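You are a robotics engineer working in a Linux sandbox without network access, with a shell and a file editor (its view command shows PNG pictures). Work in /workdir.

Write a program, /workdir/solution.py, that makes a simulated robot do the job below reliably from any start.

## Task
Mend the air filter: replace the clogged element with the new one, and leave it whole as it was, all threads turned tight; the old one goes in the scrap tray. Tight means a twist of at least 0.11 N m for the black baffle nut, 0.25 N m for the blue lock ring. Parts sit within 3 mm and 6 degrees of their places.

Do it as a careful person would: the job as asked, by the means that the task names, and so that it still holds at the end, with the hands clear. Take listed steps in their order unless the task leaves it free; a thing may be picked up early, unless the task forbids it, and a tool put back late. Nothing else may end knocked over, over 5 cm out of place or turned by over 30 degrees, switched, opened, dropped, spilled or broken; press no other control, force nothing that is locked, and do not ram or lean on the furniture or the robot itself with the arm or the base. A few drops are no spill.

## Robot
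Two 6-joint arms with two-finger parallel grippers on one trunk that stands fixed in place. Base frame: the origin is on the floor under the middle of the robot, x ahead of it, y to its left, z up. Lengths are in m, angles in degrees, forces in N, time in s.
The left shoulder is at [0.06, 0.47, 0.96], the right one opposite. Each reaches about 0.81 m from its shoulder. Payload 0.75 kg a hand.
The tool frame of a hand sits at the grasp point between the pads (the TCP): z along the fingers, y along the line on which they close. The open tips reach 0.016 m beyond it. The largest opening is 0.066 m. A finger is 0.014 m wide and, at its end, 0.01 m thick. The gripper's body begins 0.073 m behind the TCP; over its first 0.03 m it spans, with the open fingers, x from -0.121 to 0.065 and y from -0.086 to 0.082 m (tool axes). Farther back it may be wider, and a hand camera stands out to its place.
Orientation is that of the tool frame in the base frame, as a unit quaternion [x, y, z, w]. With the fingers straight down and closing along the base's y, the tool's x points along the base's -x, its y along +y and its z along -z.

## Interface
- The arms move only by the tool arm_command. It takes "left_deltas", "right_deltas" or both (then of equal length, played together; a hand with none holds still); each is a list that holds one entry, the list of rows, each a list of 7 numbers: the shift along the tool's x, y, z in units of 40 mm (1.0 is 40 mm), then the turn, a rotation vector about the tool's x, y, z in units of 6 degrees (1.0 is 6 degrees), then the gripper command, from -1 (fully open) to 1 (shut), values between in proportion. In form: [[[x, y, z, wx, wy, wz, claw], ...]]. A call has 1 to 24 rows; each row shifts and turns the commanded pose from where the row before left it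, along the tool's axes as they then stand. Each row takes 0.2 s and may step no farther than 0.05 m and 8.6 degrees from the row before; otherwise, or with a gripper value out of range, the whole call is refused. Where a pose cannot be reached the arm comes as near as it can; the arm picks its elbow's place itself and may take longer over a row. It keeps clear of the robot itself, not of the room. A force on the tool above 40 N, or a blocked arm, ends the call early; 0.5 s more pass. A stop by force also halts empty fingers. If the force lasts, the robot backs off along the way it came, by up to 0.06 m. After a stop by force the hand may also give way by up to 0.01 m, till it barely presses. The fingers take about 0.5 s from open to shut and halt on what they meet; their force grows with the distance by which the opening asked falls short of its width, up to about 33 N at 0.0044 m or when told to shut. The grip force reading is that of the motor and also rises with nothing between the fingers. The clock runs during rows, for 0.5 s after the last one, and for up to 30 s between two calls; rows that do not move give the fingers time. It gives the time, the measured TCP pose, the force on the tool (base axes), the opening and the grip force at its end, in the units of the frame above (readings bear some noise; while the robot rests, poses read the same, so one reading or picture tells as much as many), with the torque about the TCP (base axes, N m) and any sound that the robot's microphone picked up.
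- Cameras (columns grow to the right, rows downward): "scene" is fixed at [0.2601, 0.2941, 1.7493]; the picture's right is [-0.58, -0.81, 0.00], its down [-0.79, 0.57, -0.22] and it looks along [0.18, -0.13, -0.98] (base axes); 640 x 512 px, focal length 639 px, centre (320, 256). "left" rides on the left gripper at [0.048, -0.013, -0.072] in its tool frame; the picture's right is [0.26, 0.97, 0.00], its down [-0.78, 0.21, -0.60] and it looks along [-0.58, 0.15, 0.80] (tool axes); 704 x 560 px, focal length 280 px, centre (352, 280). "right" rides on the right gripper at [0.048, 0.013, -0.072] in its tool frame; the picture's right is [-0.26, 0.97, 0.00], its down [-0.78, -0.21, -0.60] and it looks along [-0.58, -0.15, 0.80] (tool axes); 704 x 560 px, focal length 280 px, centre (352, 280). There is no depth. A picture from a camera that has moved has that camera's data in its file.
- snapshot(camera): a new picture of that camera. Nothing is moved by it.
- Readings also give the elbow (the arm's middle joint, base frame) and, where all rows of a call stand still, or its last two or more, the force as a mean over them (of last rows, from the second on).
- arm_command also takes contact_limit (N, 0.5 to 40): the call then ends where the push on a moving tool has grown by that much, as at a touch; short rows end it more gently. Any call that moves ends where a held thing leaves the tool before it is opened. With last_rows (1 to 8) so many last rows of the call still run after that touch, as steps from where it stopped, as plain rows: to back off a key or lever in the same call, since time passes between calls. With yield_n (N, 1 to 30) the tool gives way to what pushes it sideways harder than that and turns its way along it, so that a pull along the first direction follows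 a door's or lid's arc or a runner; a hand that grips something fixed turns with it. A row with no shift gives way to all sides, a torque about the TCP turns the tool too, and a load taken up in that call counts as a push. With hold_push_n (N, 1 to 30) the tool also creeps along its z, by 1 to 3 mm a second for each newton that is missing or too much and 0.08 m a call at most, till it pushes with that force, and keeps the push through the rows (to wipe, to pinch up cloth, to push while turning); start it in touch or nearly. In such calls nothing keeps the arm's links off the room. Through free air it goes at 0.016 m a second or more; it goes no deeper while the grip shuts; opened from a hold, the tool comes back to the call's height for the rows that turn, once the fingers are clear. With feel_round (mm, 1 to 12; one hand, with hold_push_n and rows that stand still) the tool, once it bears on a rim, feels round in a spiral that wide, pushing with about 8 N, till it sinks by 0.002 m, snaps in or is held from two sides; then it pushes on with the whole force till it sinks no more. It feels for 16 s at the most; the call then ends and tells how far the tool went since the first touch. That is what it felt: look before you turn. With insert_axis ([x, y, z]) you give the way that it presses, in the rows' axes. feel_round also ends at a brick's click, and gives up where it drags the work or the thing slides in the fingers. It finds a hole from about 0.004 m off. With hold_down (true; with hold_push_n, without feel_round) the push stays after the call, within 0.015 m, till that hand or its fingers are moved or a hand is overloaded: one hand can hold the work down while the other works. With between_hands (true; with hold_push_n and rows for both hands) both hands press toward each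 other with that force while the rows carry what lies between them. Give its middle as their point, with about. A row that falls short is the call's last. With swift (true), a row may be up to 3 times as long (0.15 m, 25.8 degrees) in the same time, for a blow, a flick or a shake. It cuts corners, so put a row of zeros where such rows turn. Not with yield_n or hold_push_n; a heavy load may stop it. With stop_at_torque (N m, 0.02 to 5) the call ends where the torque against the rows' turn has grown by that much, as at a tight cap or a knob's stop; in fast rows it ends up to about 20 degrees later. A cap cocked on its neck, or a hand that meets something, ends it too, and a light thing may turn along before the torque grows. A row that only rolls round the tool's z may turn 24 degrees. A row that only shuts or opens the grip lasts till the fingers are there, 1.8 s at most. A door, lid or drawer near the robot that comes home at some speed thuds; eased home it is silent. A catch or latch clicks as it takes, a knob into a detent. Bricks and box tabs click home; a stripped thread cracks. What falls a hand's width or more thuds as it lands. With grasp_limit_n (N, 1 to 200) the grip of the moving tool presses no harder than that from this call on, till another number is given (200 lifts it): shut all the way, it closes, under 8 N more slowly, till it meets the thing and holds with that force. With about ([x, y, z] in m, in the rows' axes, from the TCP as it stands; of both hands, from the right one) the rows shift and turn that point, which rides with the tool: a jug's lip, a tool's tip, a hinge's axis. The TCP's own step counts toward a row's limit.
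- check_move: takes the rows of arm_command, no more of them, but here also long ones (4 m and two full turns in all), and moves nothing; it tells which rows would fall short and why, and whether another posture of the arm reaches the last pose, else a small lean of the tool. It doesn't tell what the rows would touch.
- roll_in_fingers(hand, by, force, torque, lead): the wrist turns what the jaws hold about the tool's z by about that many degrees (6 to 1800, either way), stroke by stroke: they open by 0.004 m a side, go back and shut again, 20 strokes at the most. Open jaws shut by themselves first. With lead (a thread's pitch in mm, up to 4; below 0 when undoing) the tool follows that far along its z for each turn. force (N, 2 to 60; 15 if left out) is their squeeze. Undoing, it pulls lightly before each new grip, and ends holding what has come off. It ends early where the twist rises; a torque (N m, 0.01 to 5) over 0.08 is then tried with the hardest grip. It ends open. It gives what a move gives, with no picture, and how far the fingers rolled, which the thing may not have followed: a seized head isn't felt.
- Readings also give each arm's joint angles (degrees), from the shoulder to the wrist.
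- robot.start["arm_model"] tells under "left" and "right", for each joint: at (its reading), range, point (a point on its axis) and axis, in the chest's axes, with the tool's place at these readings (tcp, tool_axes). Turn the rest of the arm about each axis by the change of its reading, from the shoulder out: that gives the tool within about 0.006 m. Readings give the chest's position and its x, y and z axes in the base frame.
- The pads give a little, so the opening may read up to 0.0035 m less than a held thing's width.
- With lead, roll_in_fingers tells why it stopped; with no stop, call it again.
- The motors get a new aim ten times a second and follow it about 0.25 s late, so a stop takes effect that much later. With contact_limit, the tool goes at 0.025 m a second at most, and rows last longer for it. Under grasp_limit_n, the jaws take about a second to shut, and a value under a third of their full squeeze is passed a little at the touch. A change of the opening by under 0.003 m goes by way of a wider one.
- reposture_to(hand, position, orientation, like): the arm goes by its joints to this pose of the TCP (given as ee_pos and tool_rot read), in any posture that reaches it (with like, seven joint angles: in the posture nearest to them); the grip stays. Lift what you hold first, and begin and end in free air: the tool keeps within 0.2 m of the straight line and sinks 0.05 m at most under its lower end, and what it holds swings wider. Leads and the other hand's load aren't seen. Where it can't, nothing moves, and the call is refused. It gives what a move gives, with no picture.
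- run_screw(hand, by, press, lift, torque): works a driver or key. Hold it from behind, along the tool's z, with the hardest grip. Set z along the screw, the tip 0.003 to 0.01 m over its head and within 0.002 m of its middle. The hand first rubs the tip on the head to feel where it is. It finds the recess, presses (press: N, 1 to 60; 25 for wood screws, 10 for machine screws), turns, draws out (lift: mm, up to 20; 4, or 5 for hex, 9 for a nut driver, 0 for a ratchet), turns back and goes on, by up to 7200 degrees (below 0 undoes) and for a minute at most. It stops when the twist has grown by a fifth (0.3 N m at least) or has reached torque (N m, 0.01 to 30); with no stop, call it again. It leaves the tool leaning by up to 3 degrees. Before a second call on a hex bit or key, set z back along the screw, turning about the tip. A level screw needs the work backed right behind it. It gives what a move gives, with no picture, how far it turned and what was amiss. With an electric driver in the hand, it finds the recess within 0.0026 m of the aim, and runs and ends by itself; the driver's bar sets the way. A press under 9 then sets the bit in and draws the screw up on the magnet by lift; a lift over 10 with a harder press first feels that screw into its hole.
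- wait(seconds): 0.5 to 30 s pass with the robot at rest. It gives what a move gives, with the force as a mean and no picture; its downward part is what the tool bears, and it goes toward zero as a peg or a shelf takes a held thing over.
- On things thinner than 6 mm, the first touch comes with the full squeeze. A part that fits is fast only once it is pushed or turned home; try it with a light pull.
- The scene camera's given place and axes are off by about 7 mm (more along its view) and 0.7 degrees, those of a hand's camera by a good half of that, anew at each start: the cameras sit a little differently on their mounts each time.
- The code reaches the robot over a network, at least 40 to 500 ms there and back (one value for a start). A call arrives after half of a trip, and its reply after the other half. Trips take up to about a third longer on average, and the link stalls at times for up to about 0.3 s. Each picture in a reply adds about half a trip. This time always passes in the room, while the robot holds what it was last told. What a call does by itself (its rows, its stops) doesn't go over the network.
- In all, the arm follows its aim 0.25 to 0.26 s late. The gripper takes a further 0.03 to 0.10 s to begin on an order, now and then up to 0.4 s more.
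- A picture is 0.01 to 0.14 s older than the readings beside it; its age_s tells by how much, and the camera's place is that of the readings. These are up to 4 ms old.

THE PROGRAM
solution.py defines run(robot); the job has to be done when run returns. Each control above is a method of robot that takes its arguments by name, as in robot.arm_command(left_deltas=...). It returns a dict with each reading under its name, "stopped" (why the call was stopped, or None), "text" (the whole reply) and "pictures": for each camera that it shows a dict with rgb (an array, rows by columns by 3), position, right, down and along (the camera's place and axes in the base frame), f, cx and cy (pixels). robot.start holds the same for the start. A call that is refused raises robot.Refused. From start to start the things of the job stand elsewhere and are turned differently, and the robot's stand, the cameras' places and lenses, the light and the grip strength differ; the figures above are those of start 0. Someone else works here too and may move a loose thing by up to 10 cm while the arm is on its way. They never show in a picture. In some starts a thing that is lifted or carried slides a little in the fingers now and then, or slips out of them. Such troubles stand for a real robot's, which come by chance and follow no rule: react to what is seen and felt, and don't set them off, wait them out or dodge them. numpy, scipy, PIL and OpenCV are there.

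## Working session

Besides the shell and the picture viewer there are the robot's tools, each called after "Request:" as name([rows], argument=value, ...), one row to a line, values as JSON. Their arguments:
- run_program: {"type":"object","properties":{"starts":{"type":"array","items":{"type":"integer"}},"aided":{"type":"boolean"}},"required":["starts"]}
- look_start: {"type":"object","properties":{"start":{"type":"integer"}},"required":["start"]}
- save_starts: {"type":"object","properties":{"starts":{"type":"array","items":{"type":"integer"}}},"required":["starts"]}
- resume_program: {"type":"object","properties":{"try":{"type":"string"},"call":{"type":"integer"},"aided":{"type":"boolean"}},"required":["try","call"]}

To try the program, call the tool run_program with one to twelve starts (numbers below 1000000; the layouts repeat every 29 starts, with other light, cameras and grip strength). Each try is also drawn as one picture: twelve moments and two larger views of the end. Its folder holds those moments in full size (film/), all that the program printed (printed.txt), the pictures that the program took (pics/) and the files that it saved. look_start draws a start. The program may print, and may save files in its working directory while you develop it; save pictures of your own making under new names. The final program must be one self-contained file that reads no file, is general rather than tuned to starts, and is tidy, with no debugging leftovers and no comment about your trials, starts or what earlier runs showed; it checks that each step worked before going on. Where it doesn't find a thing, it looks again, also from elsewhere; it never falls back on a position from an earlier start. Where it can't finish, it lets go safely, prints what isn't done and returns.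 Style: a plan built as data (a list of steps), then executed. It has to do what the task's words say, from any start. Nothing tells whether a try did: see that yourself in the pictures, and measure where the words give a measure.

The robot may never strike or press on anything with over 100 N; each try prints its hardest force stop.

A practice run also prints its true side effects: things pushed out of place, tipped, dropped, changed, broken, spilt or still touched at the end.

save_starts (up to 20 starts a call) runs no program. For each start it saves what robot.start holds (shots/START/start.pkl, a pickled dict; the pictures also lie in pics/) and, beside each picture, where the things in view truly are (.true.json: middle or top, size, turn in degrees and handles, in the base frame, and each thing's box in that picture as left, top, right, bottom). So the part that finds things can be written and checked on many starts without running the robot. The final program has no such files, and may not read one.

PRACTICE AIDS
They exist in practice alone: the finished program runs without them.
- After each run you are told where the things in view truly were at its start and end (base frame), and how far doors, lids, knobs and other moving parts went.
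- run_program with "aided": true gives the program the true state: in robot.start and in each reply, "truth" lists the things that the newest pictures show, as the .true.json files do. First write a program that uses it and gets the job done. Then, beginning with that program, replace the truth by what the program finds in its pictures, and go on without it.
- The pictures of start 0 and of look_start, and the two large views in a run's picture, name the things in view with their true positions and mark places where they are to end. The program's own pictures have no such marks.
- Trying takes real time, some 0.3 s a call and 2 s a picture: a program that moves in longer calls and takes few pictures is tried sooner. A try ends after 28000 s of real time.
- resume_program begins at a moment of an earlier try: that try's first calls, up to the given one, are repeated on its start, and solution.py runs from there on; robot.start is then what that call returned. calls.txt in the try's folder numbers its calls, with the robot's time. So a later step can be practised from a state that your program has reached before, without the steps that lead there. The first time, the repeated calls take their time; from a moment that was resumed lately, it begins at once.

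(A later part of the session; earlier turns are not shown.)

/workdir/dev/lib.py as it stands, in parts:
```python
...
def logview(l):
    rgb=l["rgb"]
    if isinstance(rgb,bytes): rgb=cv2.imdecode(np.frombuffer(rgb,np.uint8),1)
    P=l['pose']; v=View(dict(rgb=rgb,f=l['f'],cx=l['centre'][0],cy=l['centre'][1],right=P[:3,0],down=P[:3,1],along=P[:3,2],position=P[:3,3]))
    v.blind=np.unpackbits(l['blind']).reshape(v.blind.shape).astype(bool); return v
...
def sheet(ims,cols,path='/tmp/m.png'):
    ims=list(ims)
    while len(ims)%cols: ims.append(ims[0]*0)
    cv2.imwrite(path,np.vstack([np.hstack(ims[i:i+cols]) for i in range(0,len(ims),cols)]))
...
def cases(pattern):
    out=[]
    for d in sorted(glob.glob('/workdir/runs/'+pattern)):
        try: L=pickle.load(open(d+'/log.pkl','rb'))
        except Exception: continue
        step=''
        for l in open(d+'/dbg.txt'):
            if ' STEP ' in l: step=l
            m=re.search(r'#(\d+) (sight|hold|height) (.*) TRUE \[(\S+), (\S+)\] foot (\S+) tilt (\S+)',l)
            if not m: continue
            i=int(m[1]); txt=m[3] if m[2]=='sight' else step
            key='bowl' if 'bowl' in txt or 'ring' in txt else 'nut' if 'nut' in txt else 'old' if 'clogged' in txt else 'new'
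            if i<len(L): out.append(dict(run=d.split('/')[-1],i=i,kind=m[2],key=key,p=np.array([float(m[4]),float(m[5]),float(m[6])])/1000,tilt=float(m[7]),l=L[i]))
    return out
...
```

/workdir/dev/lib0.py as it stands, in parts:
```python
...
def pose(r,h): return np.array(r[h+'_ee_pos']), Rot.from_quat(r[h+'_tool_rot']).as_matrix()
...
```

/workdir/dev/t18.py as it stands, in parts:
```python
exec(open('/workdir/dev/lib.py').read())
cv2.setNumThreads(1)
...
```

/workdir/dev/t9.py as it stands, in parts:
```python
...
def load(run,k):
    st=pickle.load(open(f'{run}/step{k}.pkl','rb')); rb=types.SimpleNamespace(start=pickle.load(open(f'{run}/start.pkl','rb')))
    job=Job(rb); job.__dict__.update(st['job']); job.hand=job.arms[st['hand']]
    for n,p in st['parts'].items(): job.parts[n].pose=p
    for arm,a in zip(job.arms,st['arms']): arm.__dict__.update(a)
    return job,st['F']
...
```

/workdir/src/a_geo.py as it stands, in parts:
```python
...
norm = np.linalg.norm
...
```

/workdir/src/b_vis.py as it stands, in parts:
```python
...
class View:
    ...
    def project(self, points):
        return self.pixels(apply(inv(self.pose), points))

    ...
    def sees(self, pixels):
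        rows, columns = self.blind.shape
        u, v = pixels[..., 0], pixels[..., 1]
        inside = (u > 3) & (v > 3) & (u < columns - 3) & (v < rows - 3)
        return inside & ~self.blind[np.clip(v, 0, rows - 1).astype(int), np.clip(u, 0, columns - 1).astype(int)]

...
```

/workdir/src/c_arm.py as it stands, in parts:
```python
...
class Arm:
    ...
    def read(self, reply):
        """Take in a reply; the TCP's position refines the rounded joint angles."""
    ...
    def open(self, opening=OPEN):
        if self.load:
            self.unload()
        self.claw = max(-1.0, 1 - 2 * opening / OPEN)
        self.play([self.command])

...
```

View /tmp/m.png

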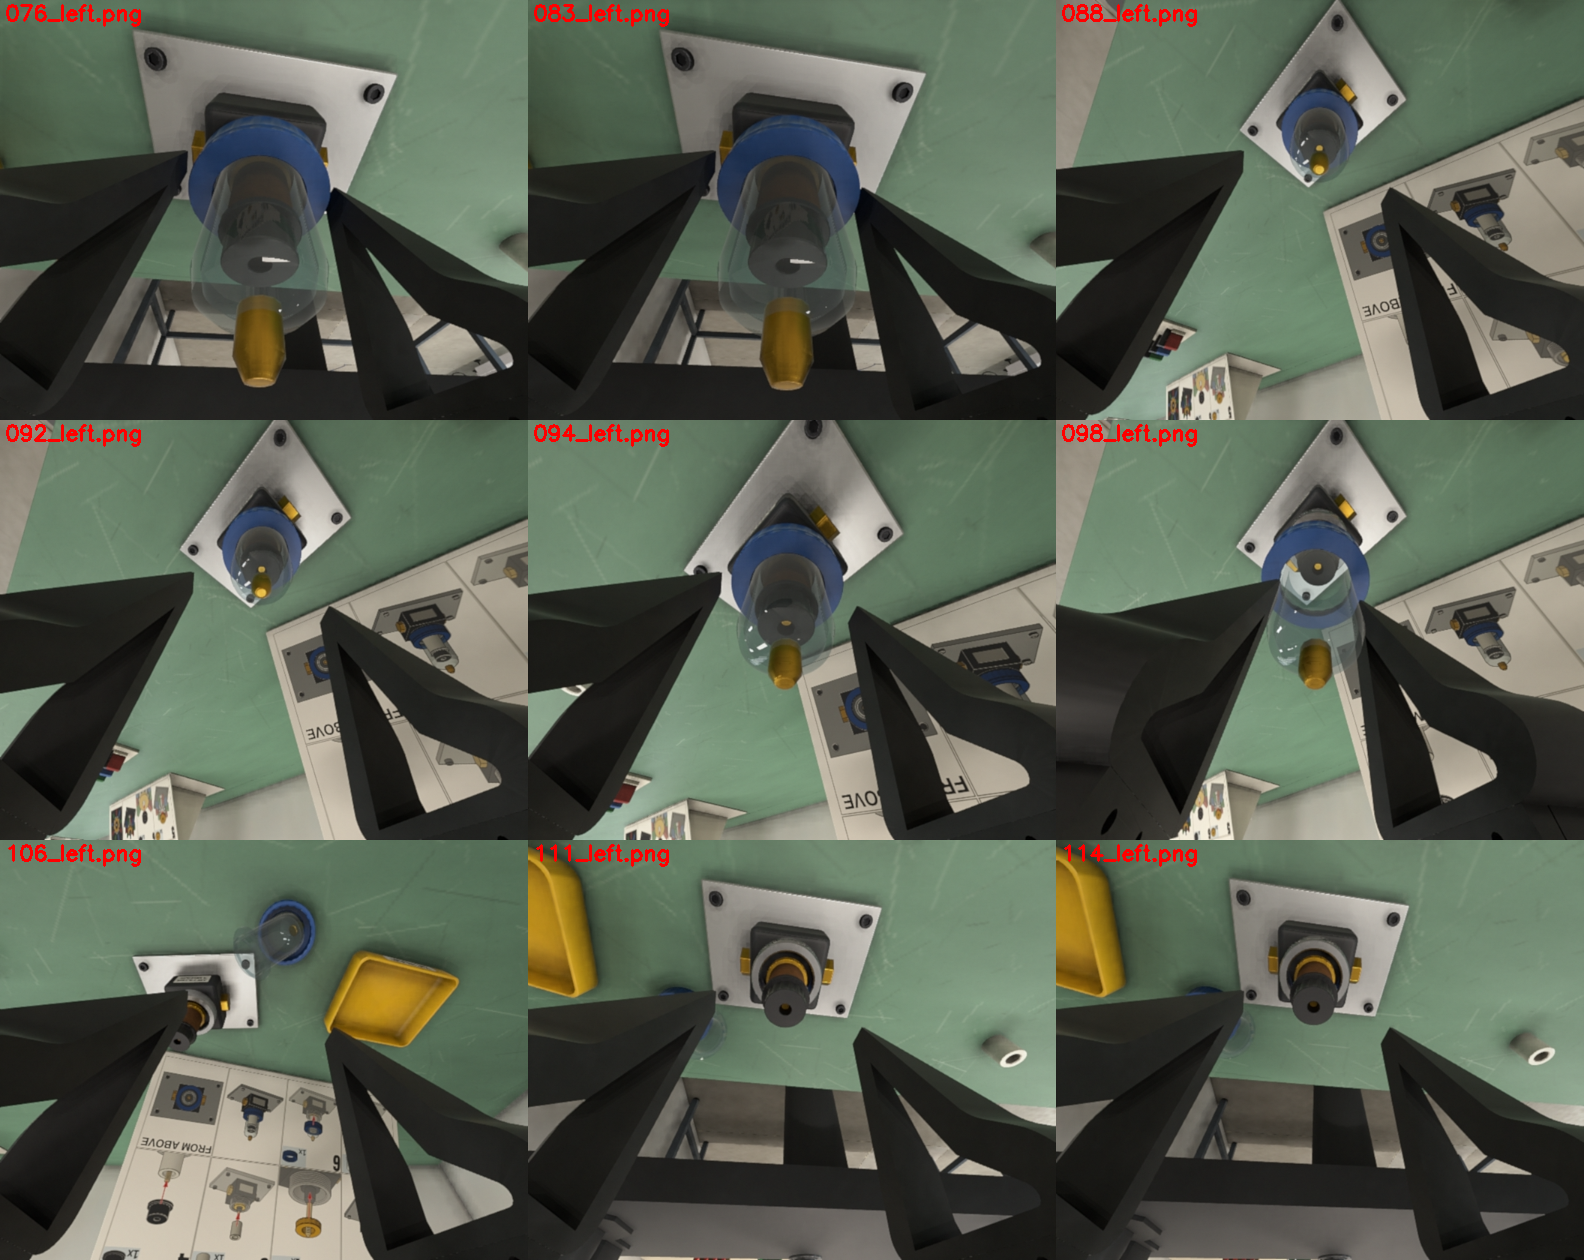

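```bash
cd /workdir; cat dev/dbg.py; grep -H "DROPPED bowl" runs/*/dbg.txt | cut -c1-190 | sed 's/runs\///; s/dbg.txt//' | awk '{ if ($0 !~ /tilt (0|0\.[0-9]|1|2) /) print }' | head -40; grep -l "DROPPED bowl" runs/*/dbg.txt | wc -l;  grep -h "DROPPED bowl" runs/*/dbg.txt | wc -l
```

```text
import pickle, time, os
np.set_printoptions(precision=2, suppress=True, linewidth=170)
def mm(v): return np.round(np.asarray(v)*1000,1).tolist()
class D: job=None; calls=0; F=None; log=[]; truth={}; t=0; out=None; step=''
def P(*a):
    D.out=D.out or open('dbg.txt','w'); print(f'{D.t:.0f}/{D.calls}',*a,file=D.out,flush=True)
def state(arm,tag=''):
    T=arm.tool; r=arm.reply; h=arm.name
    P(tag,h[0],mm(T[:3,3]),'lean %.1f'%(180-tilt_of(T)),'q6 %.1f'%arm.joints[5],'lag',np.round(arm.command-arm.joints-arm.sag,1).tolist(),'op',mm(arm.opening),r[h+'_grasp_force'],'Tz',r[h+'_ft_torque'][2],(r['stopped'] or '')[:70])
NAMES={'bowl':'blue lock ring','baffle nut':'black baffle nut','clogged element':'clogged element','new element':'new element'}
def tstr(part):
    t=D.truth.get(NAMES[part.name])
    if not t or D.F is None: return ''
    return f" TRUE {np.round((np.array(t['centre'][:2])-D.F)*1000).tolist()} foot {(t['foot_top_z'][0]-.74)*1000:.0f} tilt {t['tilt']} yaw {t['yaw']}"
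def pstr(p): return 'None' if p is None else f'{mm(p[:3,3])} tilt {tilt_of(p):.1f}'
class Spy:
    def __init__(s,robot): s.r=robot; s.start=robot.start; s.Refused=robot.Refused; s.see(robot.start)
    def see(s,r):
        D.t=r.get('time',D.t)
        if r.get('truth'):
            D.truth={t['name']:t for t in r['truth']}
            if D.F is None and 'yellow swirl ring' in D.truth: D.F=np.array(D.truth['yellow swirl ring']['centre'][:2])
        for l in r['text'].split('\n'):
            if not l.startswith(('left_','right_','chest','time')) and 'stopped' not in l and l.strip() and 'truth' not in l and 'picture' not in l and 'taken' not in l and 'joints allow' not in l and 'stops so far' not in l: P('   text:',l[:150])
        return r
    def __getattr__(s,n):
        def call(**k):
            D.calls+=1; return s.see(getattr(s.r,n)(**k))
        return call
def hook(cls,name,after):
    f=getattr(cls,name)
    def g(self,*a,**k):
        try: r=f(self,*a,**k)
        except Trouble as e:
            if not getattr(e,'told',0): P('TROUBLE in',name,e); e.told=1
            raise
        after(self,r,*a,**k); return r
    g.__name__=name; setattr(cls,name,g); return g
def _look(job,v,arm):
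    D.log.append(dict(tag=f'{D.t:.0f} {D.step[:22]}',pose=v.pose.copy(),tool=arm.tool,mount=arm.mount,opening=arm.opening,f=v.f,centre=v.centre,blind=np.packbits(v.blind),hand=arm.name,rgb=cv2.imencode('.jpg',v.rgb,[1,96])[1].tobytes(),hold=arm.hold if arm.load else None,load=arm.load and arm.load.name,F=D.F,truth={n:t for n,t in D.truth.items() if n in (*NAMES.values(),'clear filter bowl','scrap tray')}))
    if not arm.placed and 'ring' not in D.step and 'nut' not in D.step: pass
_place=Arm.place_by
def place_by(arm,*a):
    was=arm.tool[:3,3]; r=_place(arm,*a); jump=arm.tool[:3,3]-was
    if norm(jump)>.002: P(f'  #{len(D.log)} jump',mm(jump))
    return r
Arm.place_by=place_by
hook(Job,'look',_look)
hook(Job,'measure_hold',lambda job,r,arm,v:P(f'  #{len(D.log)} hold',mm(arm.hold[:3,3]),'%.1f'%math.degrees(math.atan2(arm.hold[0,2],-arm.hold[2,2])),'s %.2f'%r,'at',pstr(arm.load.pose),tstr(arm.load)))
hook(Job,'sight',lambda job,r,v,part:P(f'  #{len(D.log)-1} sight',part.name,r,pstr(part.pose),tstr(part)))
hook(Job,'sight_tray',lambda job,r,v:P(f'  #{len(D.log)-1} tray',r,job.tray))
hook(Job,'thread_height',lambda job,r,t:P(f'  #{len(D.log)-1} height',mm(r),tstr(t.part)))
hook(Job,'press',lambda job,r,arm,tool,d:state(arm,f'  press aim {mm(tool[:3,3])}'))
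hook(Job,'pick',lambda job,r,arm,part,tool:P(' pick',part.name,arm.name,bool(arm.load),mm(tool[:3,3]),'yaw %.0f lean %.0f'%(yaw_of(tool),180-tilt_of(tool))))
hook(Job,'plan_place',lambda job,r,*a:P('  place cost %.1f'%r[0],pstr(r[2]),'yaw %.0f lean %.0f'%(yaw_of(r[1]),180-tilt_of(r[1]))))
hook(Arm,'shut',lambda arm,r,*a:state(arm,'   shut'))
D.tw=[]
hook(Arm,'twist',lambda arm,r:D.tw.append(r))
def _tight(job,r,t): P('  tighten',r,D.tw); D.tw=[]
hook(Job,'tighten',_tight)
hook(Arm,'roll',lambda arm,r,*a,**k:None if r else state(arm,'  stroke stop'))
hook(Job,'recover',lambda job,r:P(' recovered'))
hook(Arm,'move',lambda *a,**k:None)
_play=Arm.play
def play(arm,*a,**k):
    try: return _play(arm,*a,**k)
    except Trouble as e: state(arm,'  STOP'); raise
Arm.play=play
hook(Arm,'find_mount',lambda arm,r:P('  mount',arm.name,r,mm(arm.mount[:3,3])))
def _step(words,f,k):
    def g(job,*a):
        D.job=job; D.step=words
        for arm in job.arms: arm.robot=None
        rb=job.robot; job.robot=None
        pickle.dump(dict(job={n:v for n,v in job.__dict__.items() if n in('tray','rim','free','blocked')},hand=job.arms.index(job.hand),parts={n:p.pose for n,p in job.parts.items()},more={n:(p.rest,p.turn) for n,p in job.parts.items()},seats={n:(t.seat,t.gauged) for n,t in job.threads.items()},
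            arms=[{n:v for n,v in arm.__dict__.items() if n not in('robot','fit','load','reply','move')} for arm in job.arms],F=D.F,calls=D.calls),open(f'step{k}.pkl' if not os.path.exists(f'step{k}.pkl') else f'step{k}_{D.calls}.pkl','wb'))
        job.robot=rb
        for arm in job.arms: arm.robot=rb
        P('STEP',k,words,'real %.0f'%(time.time()-D.t0))
        try: return getattr(job,f.__name__)(*a)
        except Trouble as e:
            if not getattr(e,'told',0): P('TROUBLE',e)
            raise
    return g
RESUME=None
_run=run; _init=Job.__init__
def _resumed(job,robot):
    if RESUME:
        st=pickle.load(open(f'/workdir/runs/{RESUME[0]}/step{RESUME[1]}.pkl','rb')); now=robot.start
        robot.start=pickle.load(open(f'/workdir/runs/{RESUME[0]}/start.pkl','rb')); _init(job,robot)
        job.__dict__.update(st['job']); job.hand=job.arms[st['hand']]; D.F=st['F']; D.calls=st['calls']
        for n,p in st['parts'].items(): job.parts[n].pose=p
        for n,p in st.get('more',{}).items(): job.parts[n].rest,job.parts[n].turn=p
        for n,p in st.get('seats',{}).items(): job.threads[n].seat,job.threads[n].gauged=p
        for arm,a in zip(job.arms,st['arms']): arm.__dict__.update(a); arm.read(now)
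    else: _init(job,robot)
    pickle.dump(robot.start,open('start.pkl','wb'))
Job.__init__=_resumed
def run(robot):
    D.t0=time.time()
    def nothing(job): pass
    Job.nothing=nothing
    PLAN.append(('end',(nothing,),[]))
    PLAN[:]=[(w,(_step(w,f,k),*a),rep) for k,(w,(f,*a),rep) in enumerate(PLAN)]
    if RESUME: del PLAN[:int(str(RESUME[1]).split('_')[0])]
    try: _run(Spy(robot))
    finally:
        pickle.dump(D.log,open('log.pkl','wb')); P({n:(t['centre'],t['tilt']) for n,t in D.truth.items() if n in NAMES.values()}); P('END real %.0f'%(time.time()-D.t0))
025_start1/:155/76 DROPPED bowl from [-51.6, -48.0, 182.8]  TRUE [-124.0, -11.0] foot -5 tilt 132 yaw 169.0 {'name': 'clear filter bowl', 'centre': [0.29, 0.069, 0.765], 'size': 
025_start12/:149/83 DROPPED bowl from [18.8, 9.5, 181.9]  TRUE [19.0, 10.0] foot 85 tilt 17 yaw -31.0 {'name': 'clear filter bowl', 'centre': [0.342, 0.094, 0.878], 'size': [0.04
025_start12/:185/112 DROPPED bowl from [55.5, 22.9, 186.1]  TRUE [146.0, 26.0] foot -11 tilt 116 yaw -133.0 {'name': 'clear filter bowl', 'centre': [0.486, 0.1, 0.762], 'size': [
025_start123/:156/86 DROPPED bowl from [36.2, -0.3, 183.2]  TRUE [174.0, 60.0] foot -12 tilt 93 yaw -47.0 {'name': 'clear filter bowl', 'centre': [0.519, 0.171, 0.762], 'size': [
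025_start123/:339/193 DROPPED bowl from [13.6, 1.5, 186.3]  TRUE [150.0, 23.0] foot -10 tilt 90 yaw 99.0 {'name': 'clear filter bowl', 'centre': [0.545, 0.159, 0.76], 'size': [0.
025_start14/:174/104 DROPPED bowl from [44.9, 18.1, 181.2]  TRUE [144.0, 49.0] foot 0 tilt 175 yaw -94.0 {'name': 'clear filter bowl', 'centre': [0.548, 0.18, 0.768], 'size': [0.
025_start2/:144/80 DROPPED bowl from [13.4, 24.8, 182.7]  TRUE [18.0, 27.0] foot 80 tilt 23 yaw -20.0 {'name': 'clear filter bowl', 'centre': [0.487, 0.114, 0.871], 'size': [0.04
025_start3/:178/80 DROPPED bowl from [33.3, 37.8, 181.4]  TRUE [83.0, 91.0] foot 0 tilt 135 yaw -32.0 {'name': 'clear filter bowl', 'centre': [0.547, 0.218, 0.766], 'size': [0.04
027_start12/:146/81 DROPPED bowl from [55.0, 24.5, 185.4]  TRUE [119.0, 40.0] foot -8 tilt 124 yaw -107.0 {'name': 'clear filter bowl', 'centre': [0.445, 0.119, 0.763], 'size': [
027_start123/:154/85 DROPPED bowl from [38.4, 1.3, 183.5]  TRUE [189.0, 9.0] foot -12 tilt 95 yaw -98.0 {'name': 'clear filter bowl', 'centre': [0.524, 0.141, 0.762], 'size': [0.
027_start123/:276/165 DROPPED bowl from [36.5, 45.8, 182.2]  TRUE [126.0, 111.0] foot -4 tilt 135 yaw -91.0 {'name': 'clear filter bowl', 'centre': [0.491, 0.238, 0.766], 'size':
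027_start206/:140/74 DROPPED bowl from [51.0, 60.6, 181.8]  TRUE [106.0, 100.0] foot -6 tilt 116 yaw -119.0 {'name': 'clear filter bowl', 'centre': [0.589, 0.242, 0.763], 'size':
10
20
```

```bash
cd /workdir; python3 - <<'E'
import cv2,glob,numpy as np
ims=[]
for n in ['106','509','512','515','517','520','523','576','579','583','593','595']:
    f=f'runs/037_start522/pics/{n}_left.png'
    im=cv2.imread(f); im=cv2.resize(im,(400,318),interpolation=cv2.INTER_AREA); cv2.putText(im,f[-12:],(5,20),0,0.7,(0,0,255),2); ims.append(im)
cv2.imwrite('/tmp/m.png',np.vstack([np.hstack(ims[i:i+4]) for i in range(0,12,4)]))
E
```

```text
(no output)
```

View /tmp/m.png

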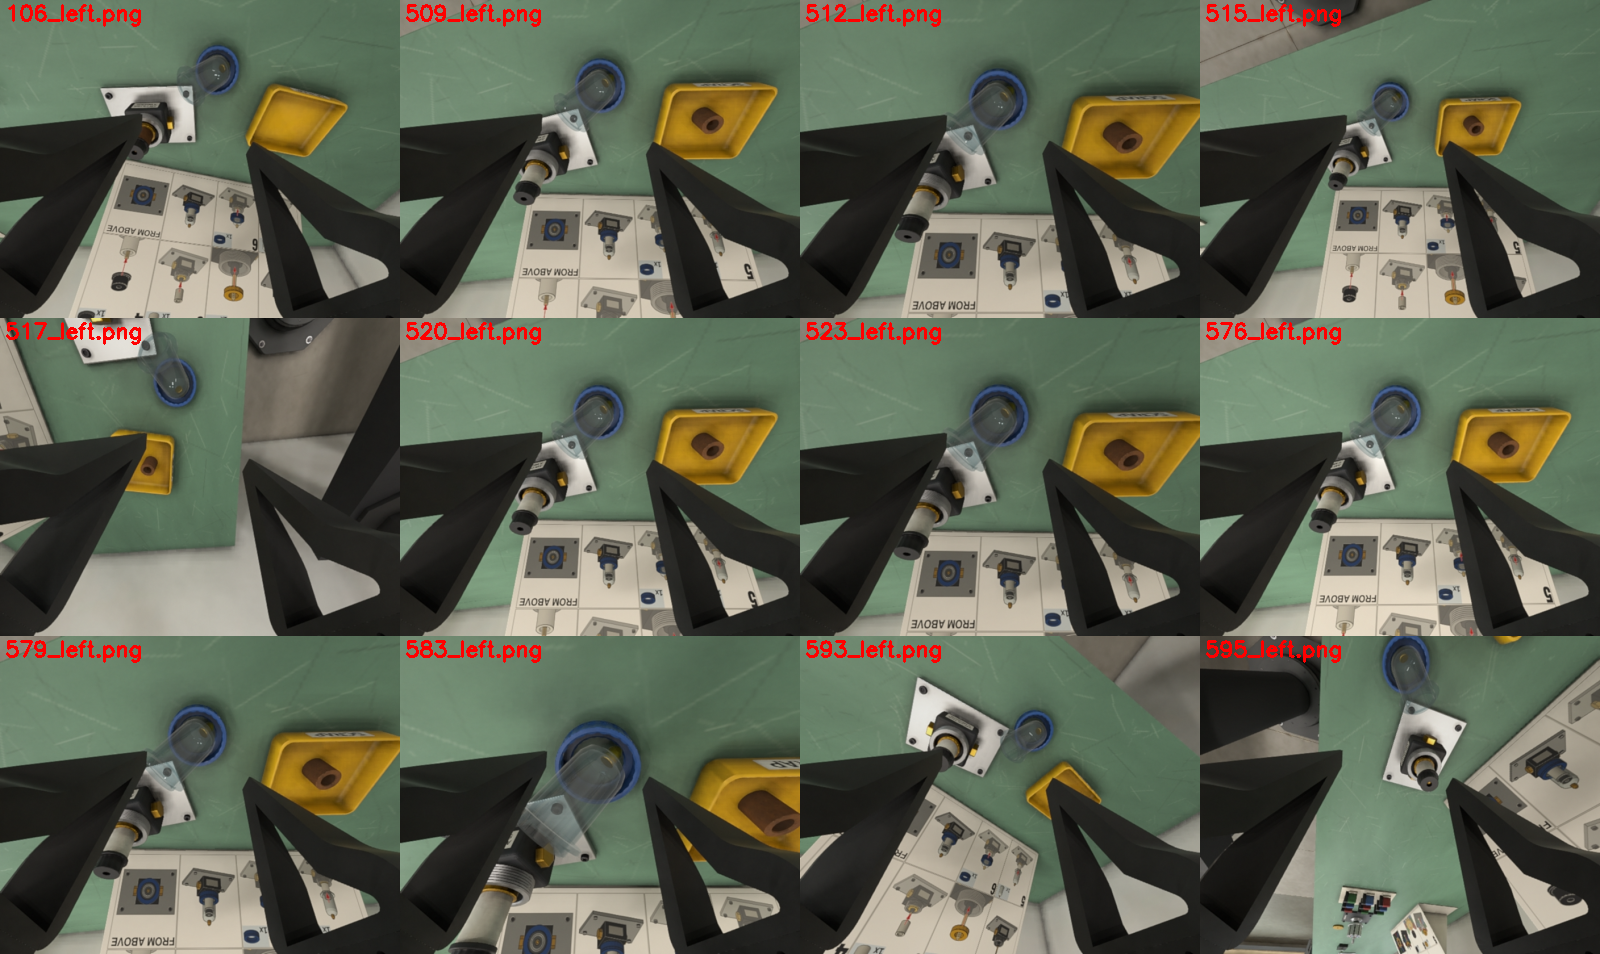

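```bash
cd /workdir; grep -H "DROPPED bowl" runs/*/dbg.txt | sed 's/runs\///; s/dbg.txt//' | python3 -c "
import sys,re,ast
for l in sys.stdin:
    i=l.index('{'); d=ast.literal_eval(l[i:]); print(l[:i].replace('DROPPED bowl from','').strip(), '| bowl',d['centre'],d['tilt'],d['yaw'],d['foot_top_z'], d['size'])
"; grep -h "DROPPED bowl" runs/025_start1/dbg.txt | cut -c1-900; grep -H "slipped" runs/*/printed.txt | sed 's/printed.txt//' | cut -c1-120
```

```text
023_start14/:169/100  [-1.3, 0.5, 155.6]  TRUE [0.0, 0.0] foot 54 tilt 0 yaw -50.0 | bowl [0.415, 0.13, 0.831] 0 -90.0 [0.792, 0.871] [0.049, 0.048, 0.079]
023_start14/:222/145  [-0.5, 0.4, 170.7]  TRUE [0.0, 0.0] foot 54 tilt 0 yaw -94.0 | bowl [0.415, 0.13, 0.831] 0 -134.0 [0.792, 0.871] [0.049, 0.048, 0.079]
023_start14/:254/172  [-2.4, 1.2, 180.3]  TRUE [0.0, 0.0] foot 54 tilt 0 yaw -122.0 | bowl [0.415, 0.13, 0.831] 0 -167.0 [0.792, 0.871] [0.049, 0.048, 0.079]
023_start14/:288/199  [124.0, 57.7, 95.5]  TRUE [125.0, 56.0] foot 0 tilt 0 yaw -167.0 | bowl [0.541, 0.185, 0.779] 0 148.0 [0.74, 0.819] [0.049, 0.048, 0.079]
023_start14/:321/224  [123.9, 52.6, 172.2]  TRUE [126.0, 50.0] foot 0 tilt 0 yaw -137.0 | bowl [0.541, 0.179, 0.779] 0 176.0 [0.74, 0.819] [0.049, 0.048, 0.079]
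023_start14/:356/250  [-73.0, 126.5, 136.4]  TRUE [-74.0, 124.0] foot 0 tilt 0 yaw -62.0 | bowl [0.341, 0.253, 0.779] 0 -108.0 [0.74, 0.819] [0.049, 0.048, 0.079]
025_start1/:155/76  [-51.6, -48.0, 182.8]  TRUE [-124.0, -11.0] foot -5 tilt 132 yaw 169.0 | bowl [0.29, 0.069, 0.765] 116 -135.0 [0.719, 0.811] [0.049, 0.048, 0.079]
025_start12/:149/83  [18.8, 9.5, 181.9]  TRUE [19.0, 10.0] foot 85 tilt 17 yaw -31.0 | bowl [0.342, 0.094, 0.878] 17 -86.0 [0.831, 0.925] [0.049, 0.048, 0.079]
025_start12/:185/112  [55.5, 22.9, 186.1]  TRUE [146.0, 26.0] foot -11 tilt 116 yaw -133.0 | bowl [0.486, 0.1, 0.762] 104 -103.0 [0.729, 0.795] [0.049, 0.048, 0.079]
025_start123/:156/86  [36.2, -0.3, 183.2]  TRUE [174.0, 60.0] foot -12 tilt 93 yaw -47.0 | bowl [0.519, 0.171, 0.762] 105 -48.0 [0.728, 0.796] [0.049, 0.048, 0.079]
025_start123/:339/193  [13.6, 1.5, 186.3]  TRUE [150.0, 23.0] foot -10 tilt 90 yaw 99.0 | bowl [0.545, 0.159, 0.76] 97 114.0 [0.724, 0.797] [0.049, 0.048, 0.079]
025_start14/:146/80  [12.1, 6.2, 178.9]  TRUE [0.0, 0.0] foot 54 tilt 0 yaw -44.0 | bowl [0.415, 0.13, 0.831] 0 -96.0 [0.792, 0.871] [0.049, 0.048, 0.079]
025_start14/:174/104  [44.9, 18.1, 181.2]  TRUE [144.0, 49.0] foot 0 tilt 175 yaw -94.0 | bowl [0.548, 0.18, 0.768] 131 -55.0 [0.716, 0.819] [0.049, 0.048, 0.079]
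025_start2/:144/80  [13.4, 24.8, 182.7]  TRUE [18.0, 27.0] foot 80 tilt 23 yaw -20.0 | bowl [0.487, 0.114, 0.871] 14 -86.0 [0.825, 0.918] [0.049, 0.048, 0.079]
025_start3/:178/80  [33.3, 37.8, 181.4]  TRUE [83.0, 91.0] foot 0 tilt 135 yaw -32.0 | bowl [0.547, 0.218, 0.766] 119 -1.0 [0.717, 0.815] [0.049, 0.048, 0.079]
027_start12/:146/81  [55.0, 24.5, 185.4]  TRUE [119.0, 40.0] foot -8 tilt 124 yaw -107.0 | bowl [0.445, 0.119, 0.763] 108 -82.0 [0.72, 0.806] [0.049, 0.048, 0.079]
027_start123/:154/85  [38.4, 1.3, 183.5]  TRUE [189.0, 9.0] foot -12 tilt 95 yaw -98.0 | bowl [0.524, 0.141, 0.762] 104 -94.0 [0.729, 0.795] [0.049, 0.048, 0.079]
027_start123/:249/142  [5.4, 11.1, 183.5]  TRUE [0.0, 0.0] foot 54 tilt 0 yaw -21.0 | bowl [0.365, 0.129, 0.831] 0 -70.0 [0.792, 0.871] [0.049, 0.048, 0.079]
027_start123/:276/165  [36.5, 45.8, 182.2]  TRUE [126.0, 111.0] foot -4 tilt 135 yaw -91.0 | bowl [0.491, 0.238, 0.766] 121 -21.0 [0.716, 0.816] [0.049, 0.048, 0.079]
027_start206/:140/74  [51.0, 60.6, 181.8]  TRUE [106.0, 100.0] foot -6 tilt 116 yaw -119.0 | bowl [0.589, 0.242, 0.763] 106 -49.0 [0.721, 0.805] [0.049, 0.048, 0.079]
155/76 DROPPED bowl from [-51.6, -48.0, 182.8]  TRUE [-124.0, -11.0] foot -5 tilt 132 yaw 169.0 {'name': 'clear filter bowl', 'centre': [0.29, 0.069, 0.765], 'size': [0.049, 0.048, 0.079], 'yaw': -135.0, 'tilt': 116, 'foot_top_z': [0.719, 0.811]}
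runs/018_start1/:Trying to set the bowl and its ring aside: the bowl slipped out of the fingers.
runs/018_start12/:Trying to put the bowl and its ring back: the bowl slipped out of the fingers.
runs/018_start2/:Trying to put the bowl and its ring back: the bowl slipped out of the fingers.
runs/023_start14/:Trying to fetch: the bowl slipped out of the fingers.
runs/023_start14/:Trying to fetch: the bowl slipped out of the fingers.
runs/024_start129/:Trying to put the bowl and its ring back: the bowl slipped out of the fingers.
runs/026_start203/:Trying to set the bowl and its ring aside: the bowl slipped out of the fingers.
runs/030_start211/:Trying to set the bowl and its ring aside: the bowl slipped out of the fingers.
runs/036_start504/:Trying to put the bowl and its ring back: the bowl slipped out of the fingers.
runs/036_start505/:Trying to set the bowl and its ring aside: the bowl slipped out of the fingers.
runs/037_start522/:Trying to set the bowl and its ring aside: the bowl slipped out of the fingers.
runs/037_start523/:Trying to put the bowl and its ring back: the bowl slipped out of the fingers.
```

```bash
cd /workdir; cat > /tmp/a.py <<'E'
exec(open('/workdir/dev/lib.py').read())
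ims=[]
for d in sorted(glob.glob('runs/02[57]_*')):
    try: L=pickle.load(open(d+'/log.pkl','rb'))
    except Exception: continue
    seen=[]
    best={}
    for i,l in enumerate(L):
        r=l['truth'].get('blue lock ring'); b=l['truth'].get('clear filter bowl')
        if not r or not b or l['load'] or b['tilt']<45 or l['F'] is None: continue
        key=(tuple(np.round(np.array(b['centre'])/0.01).astype(int)),)
        c=np.r_[np.array(b['centre'][:2])-l['F'],b['centre'][2]-.74]
        best.setdefault(key,[]).append((i,c,r,b))
    for key,ls in list(best.items())[:3]:
        cand=[]
        for i,c,r,b in ls:
            v=logview(L[i]); p=v.project(c)
            if v.sees(v.project(c+np.array([(x,y,0) for x in(-.03,.03) for y in (-.03,.03)]))).all(): cand.append((norm(v.pose[:3,3]-c),i,c,r,b))
        if not cand: continue
        dist,i,c,r,b=min(cand,key=lambda x:x[0]); v=logview(L[i]); p=v.project(c); s=int(0.065*v.f/dist*1.15)
        k=260/(2*s); im=cv2.warpAffine(v.rgb[:,:,::-1],np.array([[k,0,-(p[0]-s)*k],[0,k,-(p[1]-s)*k]]),(260,260),flags=cv2.INTER_CUBIC)
        cv2.putText(im,f"{d[5:]} #{i} r{r['tilt']} b{b['tilt']}",(3,14),0,0.42,(0,0,255),1); ims.append(im)
print(len(ims)); sheet(ims[:18],6)
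E
python3 /tmp/a.py
```

```text
13
```

View /tmp/m.png

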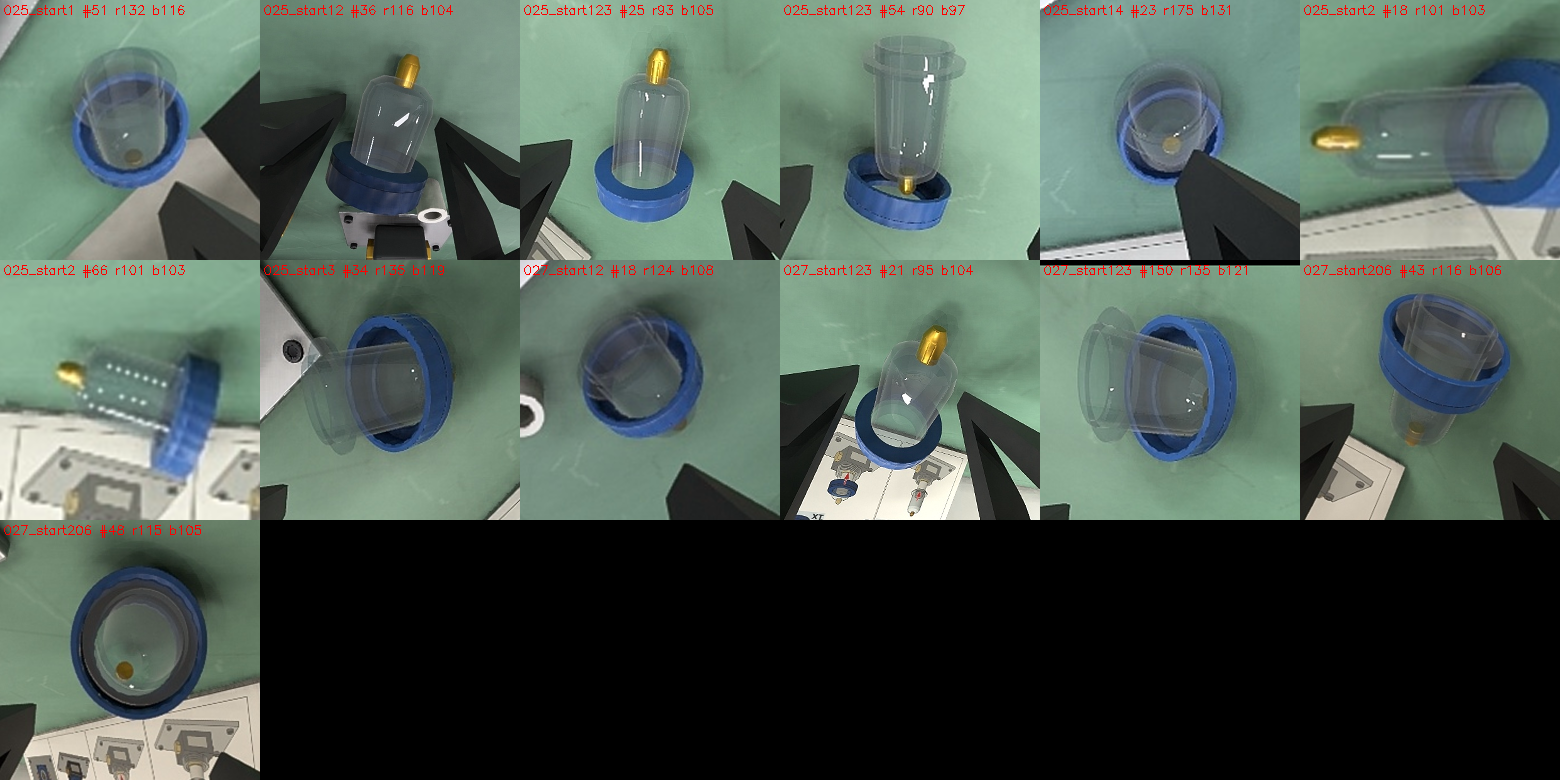

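```bash
cd /workdir; cp -r src src_037; cat > /tmp/a.py <<'E'
exec(open('/workdir/dev/lib.py').read())
rows=[]
for d,i in [('025_start123',54),('025_start14',23),('025_start3',34),('027_start206',43),('025_start1',51),('027_start123',150)]:
    l=pickle.load(open('runs/'+d+'/log.pkl','rb'))[i]; b=l['truth']['clear filter bowl']; c=np.r_[np.array(b['centre'][:2])-l['F'],b['centre'][2]-.74]
    v=logview(l); p=v.project(c); dist=norm(v.pose[:3,3]-c); s=int(0.07*v.f/dist*1.15); k=260/(2*s)
    W=lambda im: cv2.warpAffine(im,np.array([[k,0,-(p[0]-s)*k],[0,k,-(p[1]-s)*k]]),(260,260),flags=cv2.INTER_LINEAR)
    g=cv2.applyColorMap(np.clip((v.channel['grey']+30)*255/45,0,255).astype(np.uint8),cv2.COLORMAP_JET)
    bl=cv2.applyColorMap(np.clip((v.channel['blue']+15)*255/60,0,255).astype(np.uint8),cv2.COLORMAP_JET)
    rows.append(np.vstack([W(v.rgb[:,:,::-1]),W(g),W(bl)])); print(d,i,'dist %.3f'%dist, 'bench grey',np.percentile(v.channel['grey'][v.colour['green']>0],[5,50,95]))
cv2.imwrite('/tmp/m.png',np.hstack(rows))
E
python3 /tmp/a.py
```

```text
025_start123 54 dist 0.203 bench grey [-24.79 -19.31 -14.96]
025_start14 23 dist 0.259 bench grey [-25.66 -21.37 -18.25]
025_start3 34 dist 0.181 bench grey [-24.59 -20.32 -15.31]
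027_start206 43 dist 0.138 bench grey [-22.36 -20.35 -15.02]
025_start1 51 dist 0.245 bench grey [-23.87 -20.45 -17.01]
027_start123 150 dist 0.187 bench grey [-25.05 -22.3  -16.79]
```

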